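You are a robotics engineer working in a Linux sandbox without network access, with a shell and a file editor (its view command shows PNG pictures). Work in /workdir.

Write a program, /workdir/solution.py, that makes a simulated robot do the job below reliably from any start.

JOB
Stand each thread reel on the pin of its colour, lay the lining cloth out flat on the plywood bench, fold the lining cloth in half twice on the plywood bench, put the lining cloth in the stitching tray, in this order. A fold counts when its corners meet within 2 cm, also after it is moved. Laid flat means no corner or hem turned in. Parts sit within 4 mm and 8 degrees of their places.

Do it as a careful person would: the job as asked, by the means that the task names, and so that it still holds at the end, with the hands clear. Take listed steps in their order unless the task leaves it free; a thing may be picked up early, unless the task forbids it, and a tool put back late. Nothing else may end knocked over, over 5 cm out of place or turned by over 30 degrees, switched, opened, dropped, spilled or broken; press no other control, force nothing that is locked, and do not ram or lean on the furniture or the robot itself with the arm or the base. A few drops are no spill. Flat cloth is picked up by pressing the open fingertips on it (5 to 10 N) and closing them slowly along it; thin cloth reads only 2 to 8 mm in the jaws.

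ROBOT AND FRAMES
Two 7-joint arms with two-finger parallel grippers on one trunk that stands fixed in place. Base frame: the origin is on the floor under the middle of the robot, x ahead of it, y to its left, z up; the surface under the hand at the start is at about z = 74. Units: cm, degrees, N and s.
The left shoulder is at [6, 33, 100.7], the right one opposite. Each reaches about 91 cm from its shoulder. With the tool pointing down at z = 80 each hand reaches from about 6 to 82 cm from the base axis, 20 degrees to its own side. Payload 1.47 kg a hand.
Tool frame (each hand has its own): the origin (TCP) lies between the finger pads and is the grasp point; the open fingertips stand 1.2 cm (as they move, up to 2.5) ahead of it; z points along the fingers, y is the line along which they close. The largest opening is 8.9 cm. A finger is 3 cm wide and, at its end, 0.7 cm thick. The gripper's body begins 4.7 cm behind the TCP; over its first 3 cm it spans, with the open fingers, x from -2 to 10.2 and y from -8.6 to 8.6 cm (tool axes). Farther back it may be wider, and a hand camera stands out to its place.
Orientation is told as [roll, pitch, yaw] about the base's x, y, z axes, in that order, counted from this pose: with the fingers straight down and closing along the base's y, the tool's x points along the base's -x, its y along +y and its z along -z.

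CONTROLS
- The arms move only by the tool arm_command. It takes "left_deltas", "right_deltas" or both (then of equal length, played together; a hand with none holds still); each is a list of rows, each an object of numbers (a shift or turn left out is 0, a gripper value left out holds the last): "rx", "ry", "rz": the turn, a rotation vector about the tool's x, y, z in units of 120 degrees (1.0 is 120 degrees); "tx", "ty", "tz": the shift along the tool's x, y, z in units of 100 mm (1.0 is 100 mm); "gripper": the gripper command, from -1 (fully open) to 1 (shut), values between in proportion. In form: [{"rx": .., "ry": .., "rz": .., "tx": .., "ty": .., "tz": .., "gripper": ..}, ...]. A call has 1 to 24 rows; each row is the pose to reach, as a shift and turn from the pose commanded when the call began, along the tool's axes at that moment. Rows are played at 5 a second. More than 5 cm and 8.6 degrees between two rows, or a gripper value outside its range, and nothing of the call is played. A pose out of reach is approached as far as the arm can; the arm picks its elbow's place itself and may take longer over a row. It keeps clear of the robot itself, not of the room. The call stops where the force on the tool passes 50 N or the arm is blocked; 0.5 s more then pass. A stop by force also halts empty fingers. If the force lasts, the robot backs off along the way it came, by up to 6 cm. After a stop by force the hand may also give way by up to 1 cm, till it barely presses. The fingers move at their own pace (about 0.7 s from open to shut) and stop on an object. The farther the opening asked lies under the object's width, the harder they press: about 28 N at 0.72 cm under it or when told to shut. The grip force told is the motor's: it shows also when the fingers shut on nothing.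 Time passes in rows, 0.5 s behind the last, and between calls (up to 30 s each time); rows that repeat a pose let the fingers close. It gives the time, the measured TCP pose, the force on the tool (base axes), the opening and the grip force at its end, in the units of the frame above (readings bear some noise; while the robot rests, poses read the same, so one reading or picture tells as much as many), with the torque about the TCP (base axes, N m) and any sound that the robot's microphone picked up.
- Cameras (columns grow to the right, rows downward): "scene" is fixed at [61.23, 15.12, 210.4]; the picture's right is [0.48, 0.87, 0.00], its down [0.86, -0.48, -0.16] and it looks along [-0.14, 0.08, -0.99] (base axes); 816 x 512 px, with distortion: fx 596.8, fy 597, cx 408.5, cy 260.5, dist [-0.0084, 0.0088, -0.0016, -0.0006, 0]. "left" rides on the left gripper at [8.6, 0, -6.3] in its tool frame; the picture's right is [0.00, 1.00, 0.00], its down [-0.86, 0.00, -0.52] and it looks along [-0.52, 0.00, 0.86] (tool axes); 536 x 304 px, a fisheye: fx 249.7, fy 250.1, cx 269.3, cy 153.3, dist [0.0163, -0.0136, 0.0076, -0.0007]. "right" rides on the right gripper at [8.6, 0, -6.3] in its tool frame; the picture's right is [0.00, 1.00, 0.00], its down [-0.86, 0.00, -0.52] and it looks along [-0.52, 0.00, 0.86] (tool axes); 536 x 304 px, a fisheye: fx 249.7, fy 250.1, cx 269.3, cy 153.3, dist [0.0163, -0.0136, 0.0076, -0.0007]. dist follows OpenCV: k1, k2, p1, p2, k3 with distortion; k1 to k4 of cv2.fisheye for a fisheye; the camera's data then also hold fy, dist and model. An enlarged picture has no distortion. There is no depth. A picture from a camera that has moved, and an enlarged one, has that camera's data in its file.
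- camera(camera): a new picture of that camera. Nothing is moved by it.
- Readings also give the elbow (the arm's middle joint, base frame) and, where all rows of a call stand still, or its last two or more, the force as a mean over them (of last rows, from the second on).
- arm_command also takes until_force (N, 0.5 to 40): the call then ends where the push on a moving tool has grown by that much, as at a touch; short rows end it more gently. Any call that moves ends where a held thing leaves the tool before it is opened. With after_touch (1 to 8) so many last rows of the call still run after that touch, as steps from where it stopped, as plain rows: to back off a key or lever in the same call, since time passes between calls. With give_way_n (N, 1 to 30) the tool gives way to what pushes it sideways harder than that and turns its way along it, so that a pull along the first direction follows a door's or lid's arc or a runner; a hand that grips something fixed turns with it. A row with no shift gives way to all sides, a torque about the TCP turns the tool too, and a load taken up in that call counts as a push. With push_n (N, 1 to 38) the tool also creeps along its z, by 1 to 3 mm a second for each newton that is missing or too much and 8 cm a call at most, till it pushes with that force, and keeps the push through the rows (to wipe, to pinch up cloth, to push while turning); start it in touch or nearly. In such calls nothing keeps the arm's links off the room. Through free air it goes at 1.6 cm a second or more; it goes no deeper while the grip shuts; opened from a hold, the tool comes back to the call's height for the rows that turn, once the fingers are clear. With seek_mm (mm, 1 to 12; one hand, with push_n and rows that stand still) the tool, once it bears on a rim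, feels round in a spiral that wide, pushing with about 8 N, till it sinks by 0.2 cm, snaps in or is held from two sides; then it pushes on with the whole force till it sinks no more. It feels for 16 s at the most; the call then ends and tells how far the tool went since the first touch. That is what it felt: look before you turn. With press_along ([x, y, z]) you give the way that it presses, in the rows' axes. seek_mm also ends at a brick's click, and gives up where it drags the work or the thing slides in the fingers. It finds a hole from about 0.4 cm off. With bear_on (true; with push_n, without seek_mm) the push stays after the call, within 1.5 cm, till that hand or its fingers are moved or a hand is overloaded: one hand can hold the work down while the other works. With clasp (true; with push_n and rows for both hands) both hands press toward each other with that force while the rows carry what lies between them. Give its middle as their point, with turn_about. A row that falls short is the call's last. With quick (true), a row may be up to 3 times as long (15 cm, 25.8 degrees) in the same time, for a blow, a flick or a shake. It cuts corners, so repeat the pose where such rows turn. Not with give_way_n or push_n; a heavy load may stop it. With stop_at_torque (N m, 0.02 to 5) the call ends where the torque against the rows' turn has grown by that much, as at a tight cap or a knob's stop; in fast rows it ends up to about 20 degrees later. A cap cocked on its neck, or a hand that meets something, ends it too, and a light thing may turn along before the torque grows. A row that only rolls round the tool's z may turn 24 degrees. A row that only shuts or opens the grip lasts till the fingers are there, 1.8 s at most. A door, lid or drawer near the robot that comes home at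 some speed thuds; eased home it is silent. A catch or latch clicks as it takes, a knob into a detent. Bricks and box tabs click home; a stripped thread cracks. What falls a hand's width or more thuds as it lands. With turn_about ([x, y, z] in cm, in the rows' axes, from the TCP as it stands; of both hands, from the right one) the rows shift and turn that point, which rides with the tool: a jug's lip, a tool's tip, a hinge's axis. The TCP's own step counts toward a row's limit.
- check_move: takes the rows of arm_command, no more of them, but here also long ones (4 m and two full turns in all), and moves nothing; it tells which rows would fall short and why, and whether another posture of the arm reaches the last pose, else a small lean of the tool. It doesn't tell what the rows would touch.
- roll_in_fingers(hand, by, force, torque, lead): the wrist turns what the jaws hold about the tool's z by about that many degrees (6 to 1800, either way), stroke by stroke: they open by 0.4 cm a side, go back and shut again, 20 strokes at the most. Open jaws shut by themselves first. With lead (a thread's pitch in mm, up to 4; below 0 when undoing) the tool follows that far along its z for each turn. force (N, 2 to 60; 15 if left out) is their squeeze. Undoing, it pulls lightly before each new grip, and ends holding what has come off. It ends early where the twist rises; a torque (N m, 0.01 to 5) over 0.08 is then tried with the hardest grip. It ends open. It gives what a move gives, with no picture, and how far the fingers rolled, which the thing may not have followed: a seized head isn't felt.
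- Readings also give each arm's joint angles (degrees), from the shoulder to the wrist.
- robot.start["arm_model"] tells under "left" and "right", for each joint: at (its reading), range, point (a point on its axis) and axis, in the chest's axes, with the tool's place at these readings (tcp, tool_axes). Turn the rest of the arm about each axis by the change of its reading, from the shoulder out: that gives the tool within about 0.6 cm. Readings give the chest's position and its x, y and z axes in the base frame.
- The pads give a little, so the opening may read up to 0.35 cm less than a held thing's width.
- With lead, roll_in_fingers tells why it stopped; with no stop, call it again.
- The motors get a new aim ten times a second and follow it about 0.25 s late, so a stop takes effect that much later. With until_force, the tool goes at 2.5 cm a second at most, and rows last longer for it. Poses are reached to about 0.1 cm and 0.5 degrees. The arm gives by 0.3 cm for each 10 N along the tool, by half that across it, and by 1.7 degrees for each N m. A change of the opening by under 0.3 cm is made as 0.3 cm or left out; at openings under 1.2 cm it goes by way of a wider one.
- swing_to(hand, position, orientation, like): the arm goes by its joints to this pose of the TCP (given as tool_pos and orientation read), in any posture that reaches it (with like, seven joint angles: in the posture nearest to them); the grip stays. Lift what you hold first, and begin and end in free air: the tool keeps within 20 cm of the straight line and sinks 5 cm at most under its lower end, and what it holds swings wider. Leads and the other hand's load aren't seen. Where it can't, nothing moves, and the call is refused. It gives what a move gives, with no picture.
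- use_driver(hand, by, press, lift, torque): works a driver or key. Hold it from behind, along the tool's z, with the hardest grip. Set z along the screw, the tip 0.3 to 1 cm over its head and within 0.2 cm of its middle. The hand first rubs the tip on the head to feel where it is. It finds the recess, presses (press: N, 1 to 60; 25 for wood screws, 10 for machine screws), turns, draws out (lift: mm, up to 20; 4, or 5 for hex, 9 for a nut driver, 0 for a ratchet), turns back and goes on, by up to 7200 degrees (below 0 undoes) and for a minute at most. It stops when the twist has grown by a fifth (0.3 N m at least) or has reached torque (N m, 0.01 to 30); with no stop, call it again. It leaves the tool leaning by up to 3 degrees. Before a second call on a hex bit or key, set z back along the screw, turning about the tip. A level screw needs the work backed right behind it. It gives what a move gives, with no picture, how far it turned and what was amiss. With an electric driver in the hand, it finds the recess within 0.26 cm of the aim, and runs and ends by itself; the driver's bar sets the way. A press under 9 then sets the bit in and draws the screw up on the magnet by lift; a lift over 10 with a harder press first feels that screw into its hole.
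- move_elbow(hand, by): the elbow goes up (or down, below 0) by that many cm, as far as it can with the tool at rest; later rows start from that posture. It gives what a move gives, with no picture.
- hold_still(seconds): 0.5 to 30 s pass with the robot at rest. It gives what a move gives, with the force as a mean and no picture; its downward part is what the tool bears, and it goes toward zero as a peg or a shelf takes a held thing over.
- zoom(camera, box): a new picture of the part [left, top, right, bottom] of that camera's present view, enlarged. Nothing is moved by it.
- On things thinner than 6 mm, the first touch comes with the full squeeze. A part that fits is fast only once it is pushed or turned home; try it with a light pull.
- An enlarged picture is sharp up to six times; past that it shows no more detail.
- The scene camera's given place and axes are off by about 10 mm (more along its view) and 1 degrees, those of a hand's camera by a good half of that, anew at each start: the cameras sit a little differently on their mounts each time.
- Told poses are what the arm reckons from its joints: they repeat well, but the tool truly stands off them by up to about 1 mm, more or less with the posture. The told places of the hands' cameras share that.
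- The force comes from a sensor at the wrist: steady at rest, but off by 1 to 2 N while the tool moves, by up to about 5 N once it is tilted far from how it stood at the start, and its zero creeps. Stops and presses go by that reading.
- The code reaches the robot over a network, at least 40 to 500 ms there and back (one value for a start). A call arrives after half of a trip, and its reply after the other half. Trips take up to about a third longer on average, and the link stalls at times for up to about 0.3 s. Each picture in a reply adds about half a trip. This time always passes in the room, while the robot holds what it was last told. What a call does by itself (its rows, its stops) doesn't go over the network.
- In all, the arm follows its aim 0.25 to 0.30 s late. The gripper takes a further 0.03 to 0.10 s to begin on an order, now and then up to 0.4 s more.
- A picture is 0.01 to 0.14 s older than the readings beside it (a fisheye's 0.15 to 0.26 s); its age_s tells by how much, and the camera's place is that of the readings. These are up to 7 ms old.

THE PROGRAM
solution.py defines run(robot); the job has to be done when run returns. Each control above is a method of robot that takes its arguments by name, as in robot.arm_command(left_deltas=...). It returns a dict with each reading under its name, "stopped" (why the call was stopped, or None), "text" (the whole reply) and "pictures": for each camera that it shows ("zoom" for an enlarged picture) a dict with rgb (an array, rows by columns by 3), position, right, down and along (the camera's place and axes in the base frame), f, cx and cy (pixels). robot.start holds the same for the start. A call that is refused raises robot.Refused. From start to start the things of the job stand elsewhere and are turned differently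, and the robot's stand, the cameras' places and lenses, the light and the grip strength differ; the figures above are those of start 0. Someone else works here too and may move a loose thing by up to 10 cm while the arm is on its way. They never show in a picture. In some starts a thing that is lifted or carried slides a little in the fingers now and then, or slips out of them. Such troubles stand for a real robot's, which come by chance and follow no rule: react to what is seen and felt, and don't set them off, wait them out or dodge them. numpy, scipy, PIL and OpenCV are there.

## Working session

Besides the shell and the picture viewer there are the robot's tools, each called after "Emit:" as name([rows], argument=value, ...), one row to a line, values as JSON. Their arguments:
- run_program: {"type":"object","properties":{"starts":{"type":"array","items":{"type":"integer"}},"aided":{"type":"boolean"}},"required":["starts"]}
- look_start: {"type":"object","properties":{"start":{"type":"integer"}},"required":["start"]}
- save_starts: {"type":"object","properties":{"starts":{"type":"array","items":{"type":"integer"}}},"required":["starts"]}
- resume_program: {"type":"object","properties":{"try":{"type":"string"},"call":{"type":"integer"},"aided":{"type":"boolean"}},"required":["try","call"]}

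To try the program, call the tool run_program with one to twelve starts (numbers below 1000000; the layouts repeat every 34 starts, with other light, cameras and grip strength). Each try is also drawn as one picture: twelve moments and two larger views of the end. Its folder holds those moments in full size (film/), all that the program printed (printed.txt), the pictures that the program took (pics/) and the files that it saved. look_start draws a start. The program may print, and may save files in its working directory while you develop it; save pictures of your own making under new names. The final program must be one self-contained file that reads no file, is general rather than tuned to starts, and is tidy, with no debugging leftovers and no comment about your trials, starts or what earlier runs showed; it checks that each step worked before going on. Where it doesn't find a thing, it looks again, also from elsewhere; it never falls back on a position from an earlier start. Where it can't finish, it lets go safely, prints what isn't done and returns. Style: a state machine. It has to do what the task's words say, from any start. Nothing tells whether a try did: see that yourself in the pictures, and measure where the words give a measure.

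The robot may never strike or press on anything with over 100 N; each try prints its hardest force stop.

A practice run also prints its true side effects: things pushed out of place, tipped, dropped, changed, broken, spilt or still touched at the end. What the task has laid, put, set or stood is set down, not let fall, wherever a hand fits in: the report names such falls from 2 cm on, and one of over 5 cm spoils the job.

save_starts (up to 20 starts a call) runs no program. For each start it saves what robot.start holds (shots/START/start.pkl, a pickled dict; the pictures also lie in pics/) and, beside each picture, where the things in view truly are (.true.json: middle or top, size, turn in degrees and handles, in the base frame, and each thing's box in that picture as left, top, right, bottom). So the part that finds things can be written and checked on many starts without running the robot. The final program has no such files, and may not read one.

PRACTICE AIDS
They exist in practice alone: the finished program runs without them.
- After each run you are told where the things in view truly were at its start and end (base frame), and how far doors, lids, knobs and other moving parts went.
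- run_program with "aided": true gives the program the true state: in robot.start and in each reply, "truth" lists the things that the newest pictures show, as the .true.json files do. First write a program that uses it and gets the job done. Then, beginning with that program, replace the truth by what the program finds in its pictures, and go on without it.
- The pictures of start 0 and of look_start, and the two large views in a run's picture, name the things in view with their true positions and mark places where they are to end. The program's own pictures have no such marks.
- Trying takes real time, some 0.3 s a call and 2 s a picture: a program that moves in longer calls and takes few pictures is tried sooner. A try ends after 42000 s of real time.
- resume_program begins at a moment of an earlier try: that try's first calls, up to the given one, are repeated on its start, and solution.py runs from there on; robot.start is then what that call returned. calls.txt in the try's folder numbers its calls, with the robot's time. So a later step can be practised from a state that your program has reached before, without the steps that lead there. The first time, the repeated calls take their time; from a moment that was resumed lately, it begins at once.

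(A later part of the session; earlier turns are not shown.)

View /workdir/tmp/a.png

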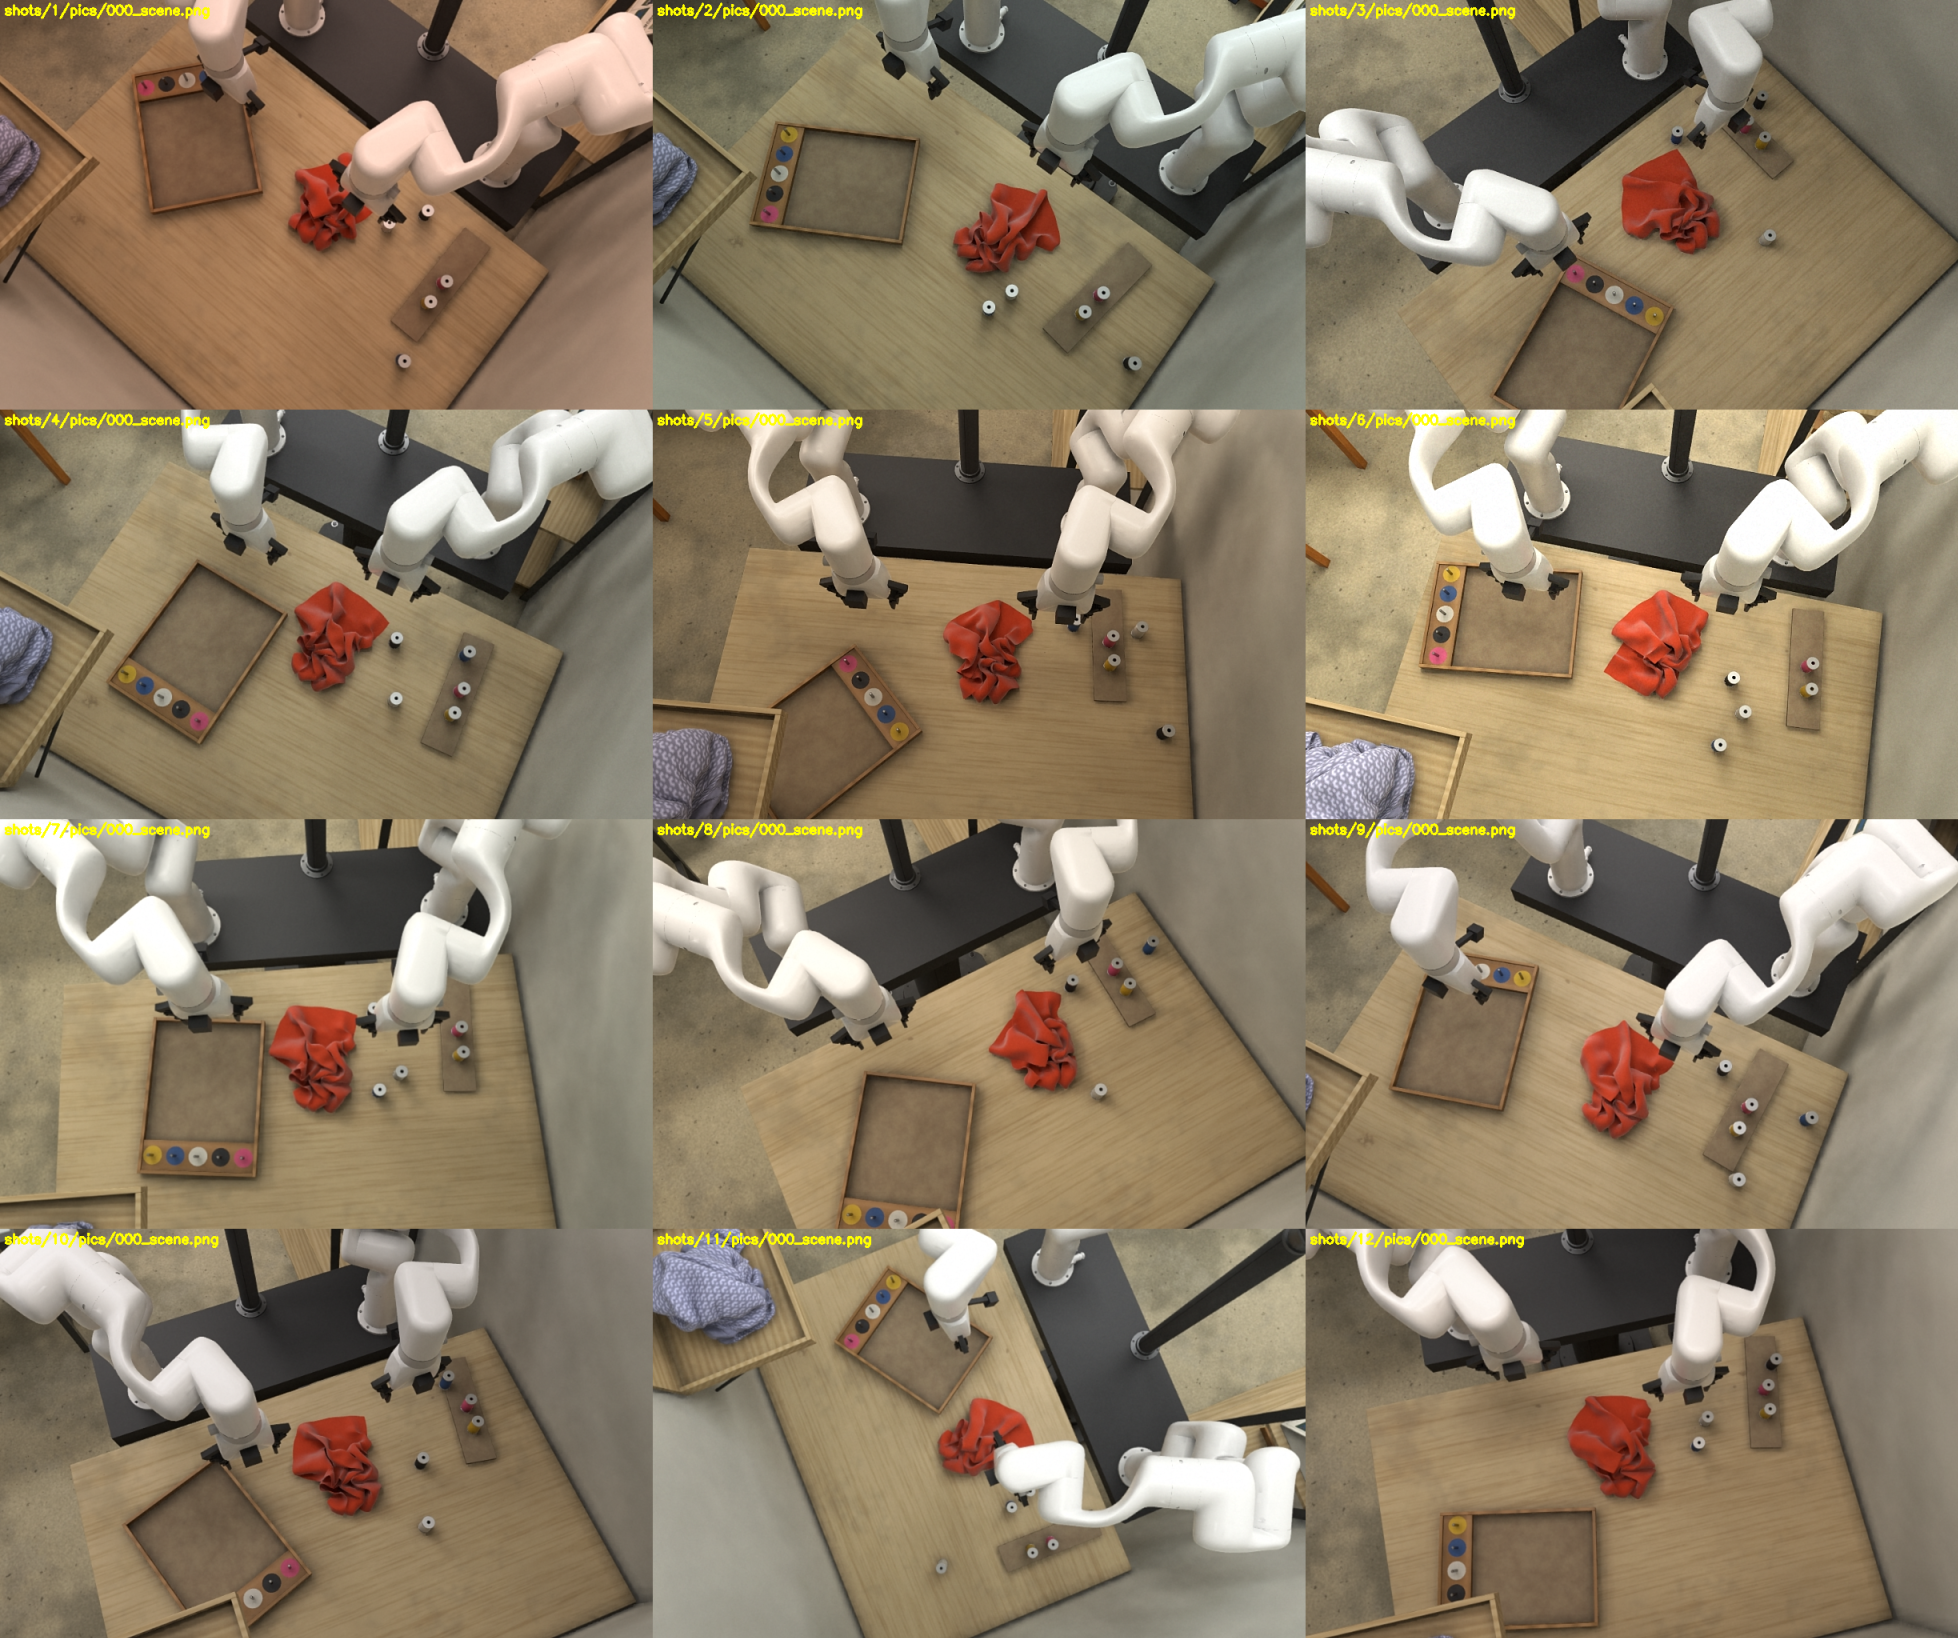

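```bash
cd /workdir && cat > dev/tab.py <<'E'
import json,pickle,numpy as np
for s in range(40):
    T=json.load(open(f'shots/{s}/pics/000_scene.true.json'))['things']
    d=pickle.load(open(f'shots/{s}/start.pkl','rb'))
    o=f'{s:2d} '
    for t in T:
        n=t['name']
        if n=='stitching tray' and 'centre' in t: o+=f"tray {t['centre'][:2]} {t['yaw']} "
        if n=='plywood bench': o+=f"bench {t['top']} {t['size']} {t['yaw']} "
        if n=='lining cloth': o+=f"cloth {t['centre'][:2]} {t['lies_open']} {t['top_z']} "
        if n=='reel board': o+=f"board {t['centre'][:2]} {t['yaw']} "
    o+=str(set(t['name'] for t in T)-{'stitching tray','plywood bench','lining cloth','reel board','thread reel'})
    print(o)
    print('     reels',[(t['centre'],t['tilt']) if t['tilt'] else t['centre'] for t in T if t['name']=='thread reel'], set(tuple(t['size']) for t in T if 'size' in t and 'centre' in t)-{(28,38,5.5),(3,3,5.6),(8,30,.9)})
    print('     L',d['left_tool_pos'],d['left_orientation'],'R',d['right_tool_pos'],d['right_orientation'],'cam',d['pictures']['scene']['position'],d['pictures']['scene']['f'],d['chest position'])
E
python3 dev/tab.py
```

```text
 0 tray [53.3, 0.9] -153.0 cloth [47.6, 37.5] 0.26 81.7 bench [59.5, 30.7, 74.0] [116.5, 79.0] -90.0 board [39.7, 68.0] -96.0 set()
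     reels [[54.4, 77.3, 76.8], [28.7, 57.0, 76.8], [39.7, 68.0, 77.7], [45.8, 67.3, 77.7], [29.0, 50.9, 76.8]] set()
     L [39.2, 52.12, 108.39] [0.0, 0.0, 0.0] R [38.75, 5.99, 106.76] [0.1, -0.1, 0.0] cam [ 61.23  15.12 210.4 ] 596.8 [-0.01, -0.0, 100.7]
 1 tray [49.8, -31.4] 142.0 cloth [42.3, 7.8] 0.26 82.1 bench [59.5, 0.7, 74.0] [116.5, 79.0] -90.0 board [39.5, 40.7] -90.0 set()
     reels [[60.0, 44.4, 76.8], [37.0, 21.7, 76.8], [39.5, 40.7, 77.7], [45.7, 40.7, 77.7], [28.6, 26.9, 76.8]] set()
     L [43.38, 16.23, 106.46] [-0.1, -0.1, 0.0] R [42.12, -19.16, 101.9] [0.0, 0.1, -0.1] cam [ 68.79  26.46 206.03] 681.7 [0.01, -0.0, 100.69]
 2 tray [63.2, -34.2] -149.0 cloth [48.6, 7.0] 0.25 81.0 bench [64.5, -4.3, 74.0] [116.5, 79.0] -90.0 board [45.5, 34.2] -97.0 set()
     reels [[64.3, 15.7, 76.8], [58.1, 17.5, 76.8], [45.5, 34.2, 77.7], [51.6, 33.4, 77.7], [53.7, 48.8, 76.8]] set()
     L [37.7, 10.63, 107.84] [0.0, 0.0, 0.0] R [40.87, -21.69, 109.47] [0.0, 0.0, 0.0] cam [ 76.81  23.09 205.32] 681.7 [0.0, -0.01, 100.69]
 3 tray [56.2, -29.0] 22.0 cloth [44.7, 10.7] 0.3 80.4 bench [59.5, 0.7, 74.0] [116.5, 79.0] -90.0 board [39.1, 39.3] -90.0 set()
     reels [[29.5, 23.7, 76.8], [64.6, 22.4, 76.8], [39.1, 39.3, 77.7], [45.3, 39.3, 77.7], [36.3, 47.6, 76.8]] set()
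     L [41.02, 21.46, 102.59] [0.0, 0.0, 0.0] R [41.35, -20.79, 105.36] [0.0, 0.0, -0.1] cam [ 69.41 -24.66 206.07] 681.7 [0.01, 0.0, 100.71]
 4 tray [66.6, -16.8] -94.0 cloth [50.4, 11.6] 0.28 80.7 bench [64.5, 5.7, 74.0] [116.5, 79.0] -90.0 board [46.5, 45.0] -87.0 set()
     reels [[37.7, 42.6, 77.7], [55.8, 32.0, 76.8], [46.5, 45.0, 77.7], [52.6, 45.4, 77.7], [42.5, 25.7, 76.8]] set()
     L [41.56, 20.33, 108.42] [0.0, 0.0, -0.1] R [45.29, -9.56, 101.32] [0.0, 0.0, 0.0] cam [ 79.99  26.05 207.17] 681.7 [-0.0, -0.01, 100.71]
 5 tray [68.5, -28.2] 44.0 cloth [45.8, 9.6] 0.27 81.0 bench [59.5, 0.7, 74.0] [116.5, 79.0] -90.0 board [39.4, 39.8] -88.0 set()
     reels [[35.5, 30.8, 76.8], [36.1, 47.2, 76.8], [39.4, 39.8, 77.7], [45.6, 40.0, 77.7], [61.4, 52.7, 76.8]] set()
     L [45.11, 22.95, 106.79] [0.0, -0.1, 0.0] R [43.6, -15.44, 103.1] [0.1, 0.0, 0.1] cam [ 84.96  10.54 206.02] 681.7 [0.0, 0.0, 100.7]
 6 tray [41.4, -35.4] -172.0 cloth [40.9, 5.5] 0.3 81.4 bench [59.5, 0.7, 74.0] [116.5, 79.0] -90.0 board [37.9, 41.6] -85.0 set()
     reels [[61.2, 23.2, 76.8], [52.4, 27.7, 76.8], [37.9, 41.6, 77.7], [44.1, 42.1, 77.7], [45.0, 23.8, 76.8]] set()
     L [36.19, 14.88, 109.76] [0.1, 0.0, -0.1] R [40.48, -22.4, 106.21] [0.0, 0.0, 0.0] cam [ 70.3    6.25 208.8 ] 681.7 [0.01, 0.0, 100.71]
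 7 tray [50.9, -32.0] -96.0 cloth [45.4, -3.4] 0.28 80.7 bench [59.5, -9.3, 74.0] [116.5, 79.0] -90.0 board [39.7, 31.9] -94.0 set()
     reels [[53.3, 10.6, 76.8], [49.4, 16.3, 76.8], [39.7, 31.9, 77.7], [45.9, 31.5, 77.7], [33.1, 11.2, 76.8]] set()
     L [44.53, 12.61, 105.85] [0.0, 0.0, 0.0] R [40.35, -22.68, 109.6] [0.0, 0.0, 0.0] cam [ 68.24  -2.5  208.87] 681.7 [0.0, 0.01, 100.7]
 8 tray [59.8, -32.6] -125.0 cloth [51.1, 9.0] 0.25 81.6 bench [64.5, -4.3, 74.0] [116.5, 79.0] -90.0 board [42.5, 35.6] -91.0 set()
     reels [[41.4, 47.6, 76.8], [68.2, 15.0, 76.8], [42.5, 35.6, 77.7], [48.7, 35.5, 77.7], [40.8, 23.7, 76.8]] set()
     L [43.05, 17.0, 104.65] [0.0, 0.0, 0.0] R [39.38, -24.26, 104.69] [-0.1, 0.0, -0.1] cam [ 79.06 -20.32 206.97] 681.7 [-0.0, 0.01, 100.71]
 9 tray [55.5, -36.1] 106.0 cloth [52.6, 5.1] 0.27 80.5 bench [64.5, -4.3, 74.0] [116.5, 79.0] -90.0 board [43.8, 34.9] -94.0 set()
     reels [[40.3, 48.7, 76.8], [60.4, 38.8, 76.8], [43.8, 34.9, 77.7], [50.0, 34.4, 77.7], [37.8, 26.0, 76.8]] set()
     L [44.12, 13.86, 100.74] [0.0, 0.0, -0.1] R [52.2, -30.69, 100.28] [0.0, 0.0, -0.1] cam [ 73.96  19.16 206.38] 681.7 [-0.01, -0.0, 100.72]
10 tray [53.4, -29.0] -71.0 cloth [45.4, 6.7] 0.28 80.7 bench [59.5, 0.7, 74.0] [116.5, 79.0] -90.0 board [40.7, 43.2] -100.0 set()
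     reels [[32.6, 40.7, 77.7], [65.8, 20.1, 76.8], [40.7, 43.2, 77.7], [46.8, 42.1, 77.7], [50.6, 25.6, 76.8]] set()
     L [40.78, 21.81, 102.27] [0.0, 0.0, 0.0] R [44.24, -13.72, 104.38] [0.0, 0.0, 0.0] cam [ 82.51 -12.65 205.78] 681.7 [-0.02, 0.0, 100.69]
11 tray [53.1, -27.9] -147.0 cloth [47.5, 8.3] 0.3 81.4 bench [59.5, 0.7, 74.0] [116.5, 79.0] -90.0 board [38.6, 42.3] -91.0 set()
     reels [[45.3, 28.4, 76.8], [70.3, 36.6, 76.8], [38.6, 42.3, 77.7], [44.8, 42.2, 77.7], [38.7, 26.2, 76.8]] set()
     L [43.13, 16.77, 105.52] [0.0, 0.0, 0.0] R [42.18, -18.79, 103.41] [0.0, 0.1, 0.0] cam [ 48.89  13.35 209.02] 569.6 [0.01, 0.01, 100.7]
12 tray [72.5, -31.7] 169.0 cloth [50.1, -1.8] 0.28 80.9 bench [64.5, -4.2, 74.0] [116.5, 79.0] -90.0 board [42.5, 38.3] -102.0 set()
     reels [[52.7, 17.9, 76.8], [46.8, 21.6, 76.8], [42.5, 38.3, 77.7], [48.5, 37.0, 77.7], [36.3, 42.1, 77.7]] set()
     L [44.39, 13.3, 102.81] [-0.1, -0.1, 0.0] R [35.08, -17.45, 109.89] [-0.1, -0.1, 0.0] cam [ 71.32  -4.63 209.44] 681.7 [0.01, 0.0, 100.71]
13 tray [56.1, -23.8] -84.0 cloth [50.4, 11.6] 0.28 80.7 bench [64.5, 5.7, 74.0] [116.5, 79.0] -90.0 board [46.7, 44.2] -91.0 set()
     reels [[45.4, 55.4, 76.8], [53.4, 29.1, 76.8], [46.7, 44.2, 77.7], [52.9, 44.1, 77.7], [33.0, 28.0, 76.8]] set()
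     L [44.9, 28.86, 101.32] [0.0, 0.2, 0.0] R [44.01, -14.22, 101.58] [0.0, 0.0, 0.0] cam [ 64.17 -25.79 206.31] 505.2 [0.01, 0.01, 100.68]
14 tray [71.5, -23.4] -133.0 cloth [54.2, 18.5] 0.27 81.4 bench [64.5, 5.7, 74.0] [116.5, 79.0] -90.0 board [43.2, 44.2] -94.0 set()
     reels [[54.2, 33.7, 76.8], [71.9, 31.2, 76.8], [43.2, 44.2, 77.7], [49.4, 43.8, 77.7], [38.8, 54.9, 76.8]] set()
     L [40.61, 22.24, 109.38] [0.0, 0.0, 0.0] R [45.9, -18.78, 101.19] [0.0, 0.0, -0.1] cam [ 72.3  -18.16 207.58] 571.4 [-0.01, -0.02, 100.71]
15 tray [50.8, -33.0] -87.0 cloth [45.4, -3.4] 0.28 80.7 bench [59.5, -9.3, 74.0] [116.5, 79.0] -90.0 board [38.4, 31.4] -89.0 set()
     reels [[32.4, 17.8, 76.8], [46.3, 15.1, 76.8], [38.5, 31.4, 77.7], [44.6, 31.6, 77.7], [25.2, 23.5, 76.8]] set()
     L [44.88, 11.25, 101.66] [0.2, -0.1, -0.2] R [40.96, -21.5, 108.25] [-0.1, 0.0, 0.0] cam [ 70.26 -27.85 206.82] 559.9 [0.02, -0.0, 100.71]
16 tray [60.2, -31.7] 52.0 cloth [45.2, 1.7] 0.26 81.6 bench [64.5, -4.3, 74.0] [116.5, 79.0] -90.0 board [45.3, 37.1] -93.0 set()
     reels [[30.5, 18.9, 76.8], [52.1, 28.1, 76.8], [45.3, 37.1, 77.7], [51.5, 36.8, 77.7], [56.7, 16.7, 76.8]] set()
     L [42.76, 17.74, 105.65] [0.2, 0.0, 0.1] R [53.22, -30.33, 100.99] [0.0, 0.0, 0.0] cam [ 50.55   2.19 208.75] 681.7 [0.01, -0.01, 100.72]
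17 tray [50.4, -32.1] -171.0 cloth [46.7, 6.9] 0.25 81.5 bench [64.5, -4.3, 74.0] [116.5, 79.0] -90.0 board [44.5, 35.7] -90.0 set()
     reels [[57.1, 49.3, 76.8], [31.7, 15.2, 76.8], [44.5, 35.7, 77.7], [50.7, 35.7, 77.7], [42.0, 20.4, 76.8]] set()
     L [38.18, 8.58, 105.63] [0.0, 0.0, 0.0] R [41.45, -20.54, 102.1] [0.0, 0.0, -0.1] cam [ 46.49  41.28 199.26] 476.7 [-0.0, -0.0, 100.68]
18 tray [63.0, -32.4] 63.0 cloth [48.5, 6.9] 0.27 82.0 bench [64.5, -4.2, 74.0] [116.5, 79.0] -90.0 board [46.4, 32.8] -87.0 set()
     reels [[65.7, 44.2, 76.8], [74.5, 21.3, 76.8], [46.4, 32.8, 77.7], [52.6, 33.1, 77.7], [32.4, 41.5, 76.8]] set()
     L [36.31, 14.72, 108.99] [0.0, -0.1, 0.0] R [56.03, -33.44, 100.88] [0.1, -0.1, 0.0] cam [ 61.7   16.29 207.62] 624.0 [-0.0, 0.01, 100.7]
19 tray [56.2, -28.1] -158.0 cloth [52.6, 15.9] 0.3 81.3 bench [64.5, 5.7, 74.0] [116.5, 79.0] -90.0 board [47.1, 46.5] -90.0 set()
     reels [[72.3, 36.4, 76.8], [37.9, 36.4, 76.8], [47.1, 46.5, 77.7], [53.3, 46.5, 77.7], [60.7, 38.5, 76.8]] set()
     L [25.64, 54.83, 109.36] [0.0, 0.0, 0.0] R [43.15, -16.77, 105.13] [0.0, -0.1, -0.1] cam [ 34.93   6.66 208.14] 681.7 [-0.01, 0.0, 100.7]
20 tray [53.5, -31.5] -107.0 cloth [50.4, 6.6] 0.28 80.7 bench [64.5, 0.7, 74.0] [116.5, 79.0] -90.0 board [46.1, 39.0] -103.0 set()
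     reels [[48.2, 25.4, 76.8], [65.4, 40.9, 76.8], [46.1, 39.0, 77.7], [52.1, 37.6, 77.7], [55.7, 26.3, 76.8]] set()
     L [43.48, 16.1, 101.0] [-0.1, -0.2, -0.1] R [44.14, -13.88, 101.09] [0.0, 0.0, 0.0] cam [ 68.78   5.37 209.14] 681.7 [0.0, 0.0, 100.7]
21 tray [58.9, -24.4] -49.0 cloth [45.4, 13.6] 0.27 81.6 bench [64.5, 5.7, 74.0] [116.5, 79.0] -90.0 board [46.6, 45.4] -87.0 set()
     reels [[40.5, 44.1, 77.7], [59.1, 33.7, 76.8], [46.6, 45.4, 77.7], [52.8, 45.6, 77.7], [47.9, 28.3, 76.8]] set()
     L [42.48, 18.28, 106.62] [-0.1, 0.0, -0.1] R [38.36, -7.73, 107.4] [0.0, 0.0, 0.0] cam [ 68.22 -25.34 206.15] 481.5 [0.01, -0.01, 100.7]
22 tray [53.8, -37.4] -69.0 cloth [48.4, 7.2] 0.23 82.2 bench [64.5, -4.3, 74.0] [116.5, 79.0] -90.0 board [43.1, 33.2] -85.0 set()
     reels [[33.3, 44.3, 76.8], [43.1, 45.4, 76.8], [43.1, 33.2, 77.7], [49.3, 33.7, 77.7], [40.0, 23.2, 76.8]] set()
     L [44.84, 11.56, 99.62] [-0.1, -0.1, 0.0] R [40.9, -21.68, 109.98] [0.0, 0.0, 0.0] cam [ 91.83 -31.99 202.47] 681.7 [0.01, -0.0, 100.72]
23 tray [47.6, -37.9] 155.0 cloth [50.7, -0.7] 0.23 81.3 bench [59.5, -9.3, 74.0] [116.5, 79.0] -90.0 board [37.5, 28.8] -84.0 set()
     reels [[36.5, 14.1, 76.8], [39.1, 41.6, 76.8], [37.5, 28.8, 77.7], [43.7, 29.4, 77.7], [29.3, 10.7, 76.8]] set()
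     L [45.19, 10.14, 103.05] [0.0, 0.0, 0.0] R [40.09, -23.15, 109.94] [0.0, 0.0, 0.0] cam [ 86.56 -14.42 205.82] 681.7 [-0.0, -0.0, 100.71]
24 tray [64.0, -30.1] -70.0 cloth [45.0, 1.6] 0.27 80.5 bench [64.5, -4.3, 74.0] [116.5, 79.0] -90.0 board [43.1, 35.8] -83.0 set()
     reels [[66.3, 15.1, 76.8], [41.1, 25.5, 76.8], [43.1, 35.8, 77.7], [49.2, 36.6, 77.7], [35.9, 17.6, 76.8]] set()
     L [43.2, 16.51, 100.33] [-0.1, 0.0, -0.1] R [43.09, -16.99, 106.42] [0.0, -0.1, 0.0] cam [ 86.02 -29.07 204.11] 681.7 [0.0, 0.0, 100.7]
25 tray [61.5, -39.6] -100.0 cloth [44.4, 5.8] 0.28 81.6 bench [59.5, -4.3, 74.0] [116.5, 79.0] -90.0 board [42.3, 35.7] -94.0 set()
     reels [[65.5, 43.1, 76.8], [56.0, 47.1, 76.8], [42.3, 35.7, 77.7], [48.4, 35.2, 77.7], [35.4, 23.5, 76.8]] set()
     L [42.33, 18.69, 105.47] [-0.1, 0.0, 0.1] R [35.96, -15.27, 108.87] [0.0, 0.0, 0.1] cam [ 68.65  -5.1  208.76] 681.7 [-0.02, -0.0, 100.7]
26 tray [57.5, -25.7] -38.0 cloth [50.4, 11.7] 0.28 80.7 bench [64.5, 5.7, 74.0] [116.5, 79.0] -90.0 board [43.5, 45.7] -104.0 set()
     reels [[32.2, 38.8, 76.8], [36.2, 30.4, 76.8], [43.5, 45.7, 77.7], [49.5, 44.2, 77.7], [69.9, 27.4, 76.8]] set()
     L [42.09, 19.39, 106.06] [-0.1, -0.2, 0.0] R [38.24, -8.67, 108.87] [0.0, 0.1, -0.1] cam [ 76.33  10.14 209.19] 681.7 [0.0, 0.0, 100.69]
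27 tray [54.3, -25.5] 89.0 cloth [51.2, 4.2] 0.25 82.7 bench [64.5, -4.3, 74.0] [116.5, 79.0] -90.0 board [42.4, 36.6] -89.0 set()
     reels [[73.7, 18.9, 76.8], [53.7, 38.5, 77.7], [42.4, 36.6, 77.7], [48.6, 36.7, 77.7], [41.0, 18.2, 76.8]] set()
     L [41.81, 19.85, 106.7] [-0.1, 0.0, 0.0] R [41.06, -21.33, 108.87] [0.0, 0.0, 0.0] cam [ 75.27 -48.85 199.75] 541.0 [-0.0, 0.0, 100.7]
28 tray [60.8, -24.4] 76.0 cloth [48.1, 18.3] 0.29 81.4 bench [59.5, 5.7, 74.0] [116.5, 79.0] -90.0 board [41.7, 43.9] -97.0 set()
     reels [[31.4, 54.4, 76.8], [39.3, 52.7, 76.8], [41.7, 43.9, 77.7], [47.8, 43.1, 77.7], ([37.2, 31.0, 76.9], 2)] set()
     L [35.09, 17.37, 110.13] [0.0, 0.0, 0.0] R [38.46, -7.48, 108.93] [0.0, 0.0, 0.0] cam [ 87.43  33.99 203.3 ] 681.7 [-0.02, -0.0, 100.7]
29 tray [54.1, -30.9] -40.0 cloth [43.0, 4.6] 0.33 80.8 bench [59.5, 0.7, 74.0] [116.5, 79.0] -90.0 board [40.7, 38.8] -104.0 set()
     reels [[24.7, 54.2, 76.8], [35.0, 22.7, 76.8], [40.7, 38.8, 77.7], [46.7, 37.2, 77.7], [48.6, 53.7, 76.8]] set()
     L [42.72, 17.66, 107.88] [0.1, 0.0, -0.2] R [41.4, -20.7, 108.99] [-0.1, -0.1, 0.0] cam [ 76.01  -5.53 207.98] 681.7 [-0.02, -0.01, 100.69]
30 tray [54.4, -21.7] 174.0 cloth [45.4, 11.6] 0.28 80.7 bench [59.5, 5.7, 74.0] [116.5, 79.0] -90.0 board [38.3, 45.4] -88.0 set()
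     reels [[24.0, 47.5, 77.7], [39.7, 29.6, 76.8], [38.3, 45.4, 77.7], [44.5, 45.7, 77.7], [64.7, 39.3, 76.8]] set()
     L [48.37, 31.04, 101.26] [0.0, 0.0, 0.0] R [36.88, -13.04, 109.08] [0.1, 0.1, -0.1] cam [ 48.93 -42.03 200.98] 506.6 [0.02, 0.0, 100.71]
31 tray [55.9, -36.2] 103.0 cloth [49.7, 0.9] 0.28 81.2 bench [64.5, -9.3, 74.0] [116.5, 79.0] -90.0 board [43.3, 31.6] -94.0 set()
     reels [[44.3, 14.7, 76.8], [51.2, 42.8, 76.8], [43.3, 31.6, 77.7], [49.5, 31.1, 77.7], [56.7, 16.0, 76.8]] set()
     L [44.62, 12.23, 100.52] [0.0, 0.0, 0.0] R [40.39, -22.63, 102.87] [-0.1, -0.1, -0.1] cam [ 68.53 -16.47 208.98] 529.2 [0.03, -0.01, 100.69]
32 tray [53.0, -10.6] 7.0 cloth [45.6, 24.1] 0.29 80.8 bench [64.5, 15.7, 74.0] [116.5, 79.0] -90.0 board [47.3, 54.0] -86.0 set()
     reels [[38.1, 61.0, 76.8], [36.0, 69.9, 76.8], [47.3, 54.0, 77.7], [53.5, 54.4, 77.7], [64.6, 64.7, 76.8]] set()
     L [19.55, 59.03, 102.9] [0.0, 0.0, 0.0] R [39.08, -2.58, 109.97] [0.0, -0.1, 0.0] cam [ 80.31  34.89 208.78] 681.7 [-0.03, -0.0, 100.7]
33 tray [59.1, -24.3] -105.0 cloth [48.5, 7.5] 0.23 83.5 bench [64.5, 5.7, 74.0] [116.5, 79.0] -90.0 board [43.2, 47.3] -92.0 set()
     reels [[55.9, 34.4, 76.8], [50.3, 24.8, 76.8], [43.2, 47.3, 77.7], [49.4, 47.1, 77.7], [37.8, 49.0, 77.7]] set()
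     L [40.07, 23.17, 106.15] [0.0, 0.0, 0.0] R [43.09, -17.05, 102.01] [0.0, -0.1, -0.1] cam [ 90.07   3.9  206.53] 681.7 [-0.01, 0.01, 100.69]
34 tray [53.3, 0.9] -153.0 cloth [47.6, 37.5] 0.26 81.7 bench [59.5, 30.7, 74.0] [116.5, 79.0] -90.0 board [39.6, 68.0] -96.0 set()
     reels [[54.4, 77.3, 76.8], [28.7, 57.0, 76.8], [39.6, 68.0, 77.7], [45.8, 67.3, 77.7], [29.0, 50.9, 76.8]] set()
     L [39.53, 50.46, 108.26] [0.0, 0.0, 0.0] R [51.63, 1.2, 103.06] [0.2, -0.1, -0.1] cam [ 76.36  -3.91 204.11] 681.7 [0.0, 0.01, 100.71]
35 tray [49.8, -31.4] 142.0 cloth [42.3, 7.8] 0.26 82.1 bench [59.5, 0.7, 74.0] [116.5, 79.0] -90.0 board [39.5, 40.7] -90.0 set()
     reels [[60.0, 44.4, 76.8], [37.0, 21.7, 76.8], [39.5, 40.7, 77.7], [45.7, 40.7, 77.7], [28.6, 26.9, 76.8]] set()
     L [42.91, 17.39, 106.86] [0.0, 0.0, 0.1] R [41.83, -19.86, 104.05] [0.0, 0.0, -0.1] cam [ 74.45  28.99 204.66] 681.7 [0.01, 0.0, 100.69]
36 tray [63.2, -34.2] -149.0 cloth [48.6, 7.0] 0.25 81.0 bench [64.5, -4.3, 74.0] [116.5, 79.0] -90.0 board [45.5, 34.2] -97.0 set()
     reels [[64.3, 15.7, 76.8], [58.1, 17.5, 76.8], [45.5, 34.2, 77.7], [51.6, 33.4, 77.7], [53.7, 48.8, 76.8]] set()
     L [44.13, 13.89, 100.7] [0.1, 0.0, 0.0] R [42.18, -26.79, 110.11] [0.0, 0.0, -0.1] cam [ 83.13  13.75 206.56] 681.7 [-0.0, 0.01, 100.7]
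37 tray [56.2, -29.0] 22.0 cloth [44.7, 10.7] 0.3 80.4 bench [59.5, 0.7, 74.0] [116.5, 79.0] -90.0 board [39.1, 39.3] -90.0 set()
     reels [[29.5, 23.7, 76.8], [64.6, 22.4, 76.8], [39.1, 39.3, 77.7], [45.3, 39.3, 77.7], [36.3, 47.6, 76.8]] set()
     L [40.58, 22.21, 110.1] [0.0, 0.0, 0.0] R [43.84, -14.95, 105.72] [0.0, -0.1, -0.1] cam [ 82.8  -18.7  205.46] 681.7 [-0.01, -0.0, 100.68]
38 tray [66.6, -16.8] -94.0 cloth [50.4, 11.6] 0.28 80.7 bench [64.5, 5.7, 74.0] [116.5, 79.0] -90.0 board [46.5, 45.0] -87.0 set()
     reels [[37.7, 42.6, 77.7], [55.8, 32.0, 76.8], [46.5, 45.0, 77.7], [52.6, 45.4, 77.7], [42.5, 25.7, 76.8]] set()
     L [41.12, 27.18, 103.15] [0.0, -0.1, 0.0] R [44.1, -13.96, 103.42] [0.0, 0.0, 0.0] cam [ 87.81  20.51 206.32] 681.7 [0.02, -0.0, 100.67]
39 tray [68.5, -28.2] 44.0 cloth [45.8, 9.6] 0.27 81.0 bench [59.5, 0.7, 74.0] [116.5, 79.0] -90.0 board [39.4, 39.8] -88.0 set()
     reels [[35.5, 30.8, 76.8], [36.1, 47.2, 76.8], [39.4, 39.8, 77.7], [45.6, 40.0, 77.7], [61.4, 52.7, 76.8]] set()
     L [44.86, 21.63, 106.77] [0.0, 0.0, 0.0] R [41.99, -19.47, 101.66] [0.0, 0.0, 0.0] cam [ 64.16  23.85 207.2 ] 656.6 [-0.01, 0.0, 100.71]
```

```bash
cd /workdir && python3 dev/mont.py tmp/a.png 4 0.55 $(for i in $(seq 13 32); do echo shots/$i/pics/000_scene.png; done)
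cat > solution.py <<'E'
import numpy as np, time
def run(robot):
    print([a for a in dir(robot) if not a.startswith('_')])
    for box in ([170,70,290,145],[500,325,600,390],[340,180,500,320],[0,100,200,400]):
        t=time.time()
        r=robot.zoom(camera='scene',box=box)
        print(time.time()-t, r['text'])
        print({c:{a:(b if a!='rgb' else b.shape) for a,b in p.items()} for c,p in r['pictures'].items()})
    t=time.time()
    r=robot.arm_command(left_deltas=[{'ty':0.4*k} for k in range(1,7)],right_deltas=[{'ty':-0.35*k,'tz':0.1*k} for k in range(1,7)])
    print(time.time()-t, r['text'], r.keys(), r['pictures'].keys())
    print(r.get('truth'))
    r=robot.zoom(camera='left',box=[180,20,360,140])
    print({c:{a:(b if a!='rgb' else b.shape) for a,b in p.items()} for c,p in r['pictures'].items()})
    r=robot.zoom(camera='right',box=[130,0,400,160])
    r=robot.camera(camera='right')
    print(r['text'],r.keys())
    r=robot.check_move(left_deltas=[{'ty':-7,'tz':2},{'ty':-8,'tz':2},{'ty':-9,'tz':2},{'ty':-10,'tz':2}])
    print(r)
    r=robot.hold_still(seconds=1)
    print(r)
E
```

```text
(no output)
```

View /workdir/tmp/a.png

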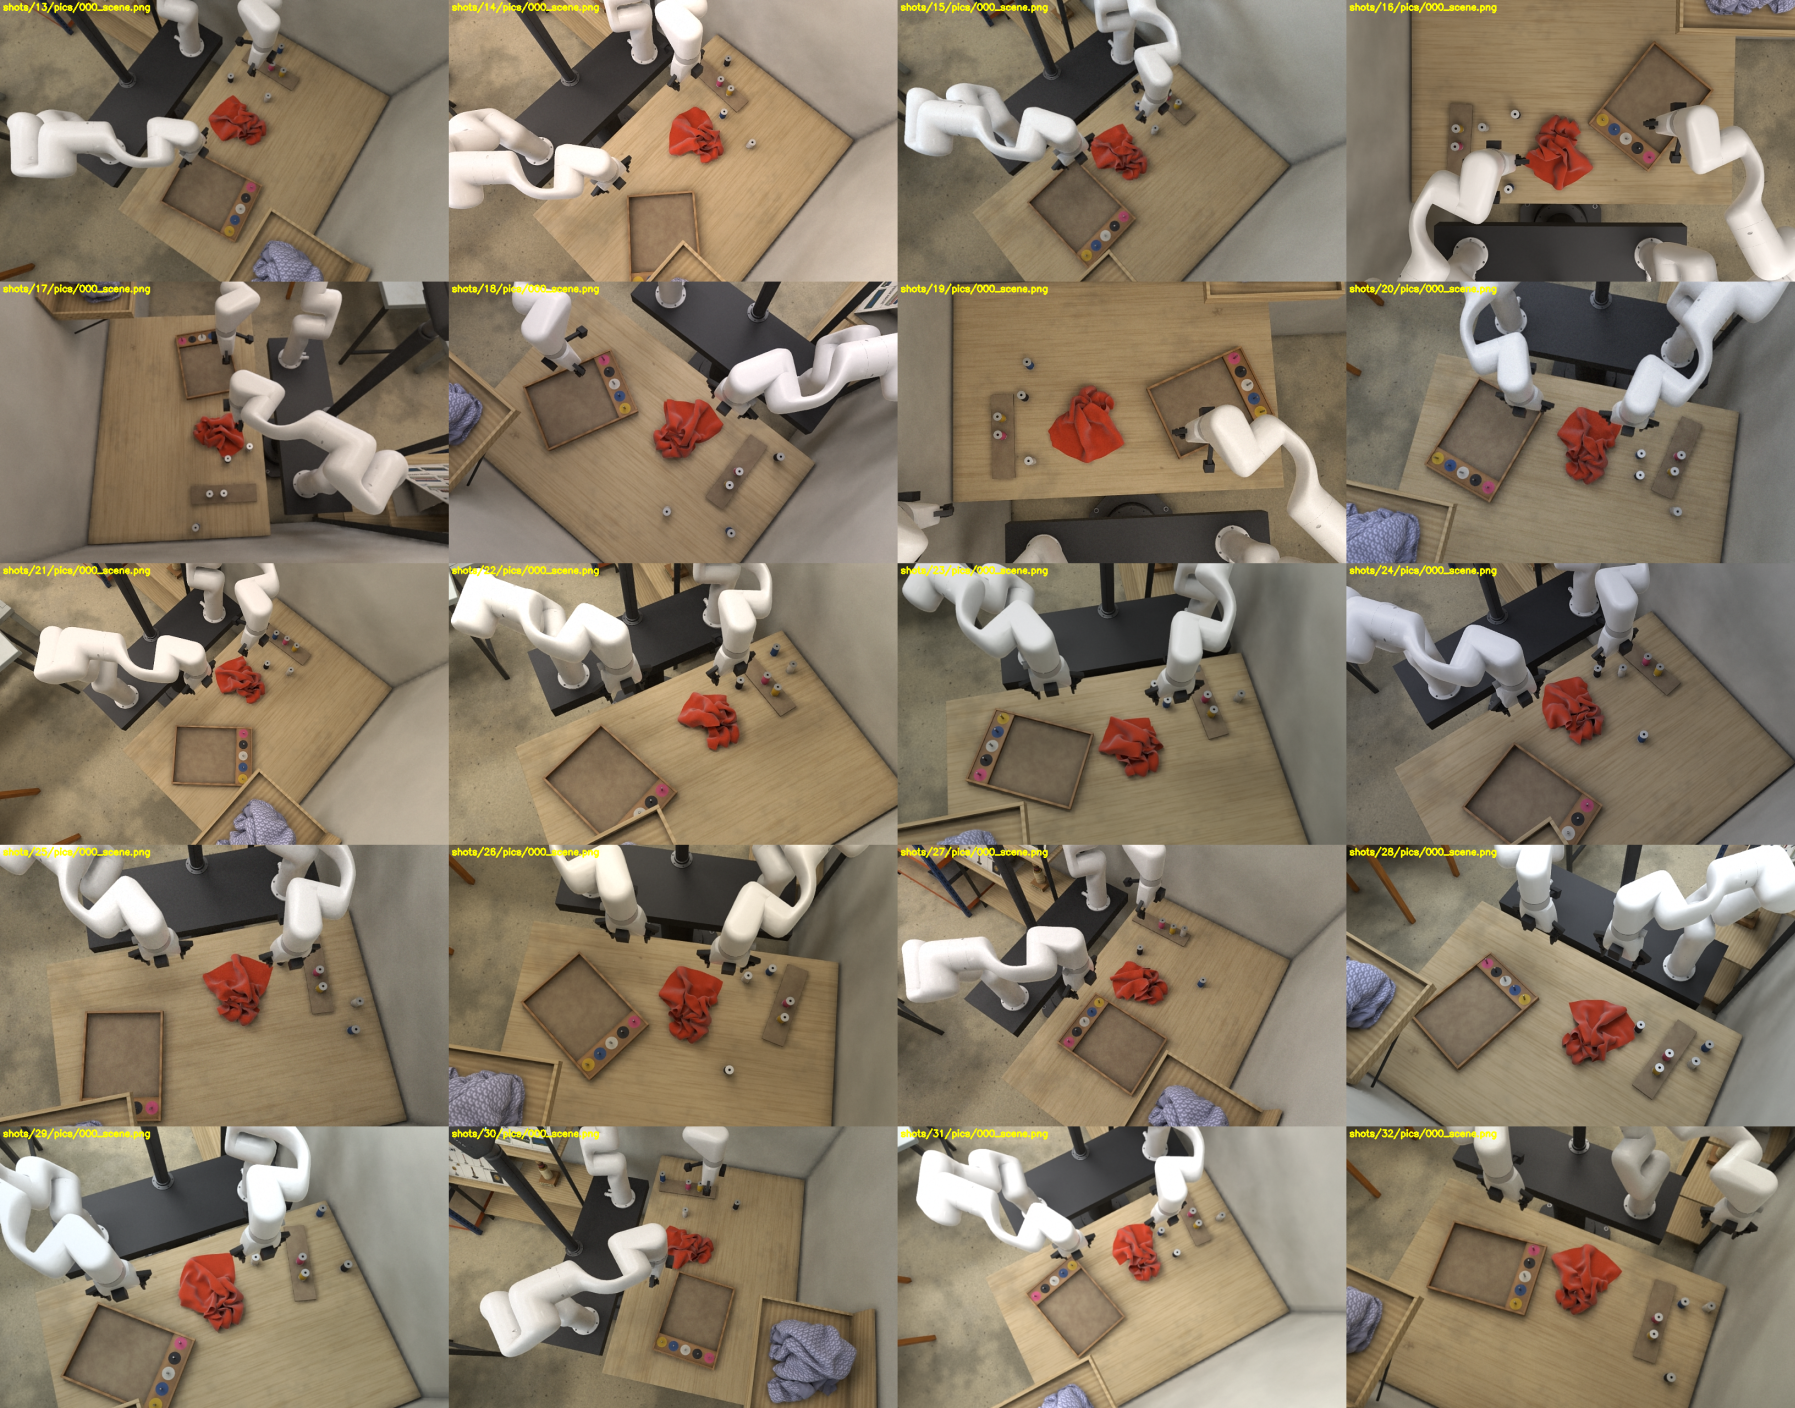

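Emit:
run_program(starts=[1], aided=true)

```text
start 1: the program ran to its end; ended at 5 s after 10 calls; force stops 0; side effects: none; picture: runs/003_start1/film.png
truly, at the start (base frame, cm): stitching tray middle [49.8, -31.4, 76.7], turned 142.0 degrees; thread reel middle [60.0, 44.4, 76.8], turned 102.0 degrees; thread reel middle [37.0, 21.7, 76.8], turned 14.0 degrees; thread reel middle [39.5, 40.7, 77.7], turned -90.0 degrees; thread reel middle [45.7, 40.7, 77.7], turned -90.0 degrees; thread reel middle [28.6, 26.9, 76.8], turned -53.0 degrees; lining cloth middle [42.3, 7.8, 76.5], its own corners [[47.6, 14.5, 75.9], [52.7, 5.0, 77.3], [40.4, -3.3, 74.1], [28.0, 16.1, 74.1]], 26% lying open; plywood bench top [59.5, 0.7, 74.0], turned -90.0 degrees; stitching tray top [51.9, -28.6, 74.5], turned 142.0 degrees; reel board middle [39.5, 40.7, 74.4], turned -90.0 degrees
truly, at the end (base frame, cm): stitching tray middle [49.8, -31.4, 76.7], turned 142.0 degrees; thread reel middle [60.0, 44.4, 76.8], turned 102.0 degrees; thread reel middle [37.0, 21.7, 76.8], turned 14.0 degrees; thread reel middle [39.5, 40.7, 77.7], turned -90.0 degrees; thread reel middle [45.7, 40.7, 77.7], turned -90.0 degrees; thread reel middle [28.6, 26.9, 76.8], turned -53.0 degrees; lining cloth middle [42.3, 7.8, 76.5], its own corners [[47.6, 14.5, 75.9], [52.7, 5.0, 77.3], [40.4, -3.3, 74.1], [28.0, 16.1, 74.1]], 26% lying open; plywood bench top [59.5, 0.7, 74.0], turned -90.0 degrees; stitching tray top [51.9, -28.6, 74.5], turned 142.0 degrees; reel board middle [39.5, 40.7, 74.4], turned -90.0 degrees
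ight_width: 8.88\nright_finger_force: 0.1\nright_joint angles: [62.5, -45.5, -60.4, 134.6, -39.7, 76.1, -157.1]\nright_elbow: [1.22, -52.0, 123.08]\nchest position: [0.01, -0.0, 100.69]\nchest axes: [[1.0, 0.0, 0.0], [0.0, 1.0, 0.0], [0.0, 0.0, 1.0]]', 'time_s': 5.2, 'left_tool_pos': [43.38, 40.2, 106.37], 'left_orientation': [0.0, -0.1, 0.0], 'left_ft_force': [-0.1, -0.3, 0.1], 'left_mean force': [-0.11, -0.26, 0.04], 'left_wrist_torque': [0.03, -0.01, -0.01], 'left_width': 8.88, 'left_finger_force': 0.0, 'left_joint angles': [38.8, -26.5, -39.6, 119.8, -16.7, 81.5, -175.2], 'left_elbow': [0.7, 41.51, 128.7], 'right_tool_pos': [42.07, -40.14, 95.9], 'right_orientation': [0.0, 0.1, -0.1], 'right_ft_force': [0.0, 0.0, 0.3], 'right_mean force': [-0.02, 0.1, 0.37], 'right_wrist_torque': [0.0, -0.01, 0.0], 'right_width': 8.88, 'right_finger_force': 0.1, 'right_joint angles': [62.5, -45.5, -60.4, 134.6, -39.7, 76.1, -157.1], 'right_elbow': [1.22, -52.0, 123.08], 'chest position': [0.01, -0.0, 100.69], 'chest axes': [[1.0, 0.0, 0.0], [0.0, 1.0, 0.0], [0.0, 0.0, 1.0]], 'truth': [{'name': 'stitching tray', 'centre': [49.8, -31.4, 76.7], 'size': [28.0, 38.0, 5.5], 'yaw': 142.0, 'tilt': 0, 'foot_top_z': [74.0, 79.5]}, {'name': 'thread reel', 'centre': [60.0, 44.4, 76.8], 'size': [3.0, 3.0, 5.6], 'yaw': 102.0, 'tilt': 0, 'foot_top_z': [74.0, 79.6]}, {'name': 'thread reel', 'centre': [37.0, 21.7, 76.8], 'size': [3.0, 3.0, 5.6], 'yaw': 14.0, 'tilt': 0, 'foot_top_z': [74.0, 79.6]}, {'name': 'thread reel', 'centre': [39.5, 40.7, 77.7], 'size': [3.0, 3.0, 5.6], 'yaw': -90.0, 'tilt': 0, 'foot_top_z': [74.9, 80.5]}, {'name': 'thread reel', 'centre': [45.7, 40.7, 77.7], 'size': [3.0, 3.0, 5.6], 'yaw': -90.0, 'tilt': 0, 'foot_top_z': [74.9, 80.5]}, {'name': 'thread reel', 'centre': [28.6, 26.9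, 76.8], 'size': [3.0, 3.0, 5.6], 'yaw': -53.0, 'tilt': 0, 'foot_top_z': [74.0, 79.6]}, {'name': 'lining cloth', 'centre': [42.3, 7.8, 76.5], 'corners': [[52.4, 2.2, 75.1], [52.9, 12.2, 74.3], [28.0, 16.1, 74.1], [28.9, 2.1, 76.3]], 'top_z': 82.1, 'own_corners': [[47.6, 14.5, 75.9], [52.7, 5.0, 77.3], [40.4, -3.3, 74.1], [28.0, 16.1, 74.1]], 'lies_open': 0.26}, {'name': 'plywood bench', 'top': [59.5, 0.7, 74.0], 'size': [116.5, 79.0], 'yaw': -90.0}, {'name': 'stitching tray', 'top': [51.9, -28.6, 74.5], 'size': [26.0, 29.0], 'yaw': 142.0}, {'name': 'reel board', 'centre': [39.5, 40.7, 74.4], 'size': [8.0, 30.0, 0.9], 'yaw': -90.0, 'tilt': 0, 'foot_top_z': [74.0, 74.9]}], 'pictures': {}}
```

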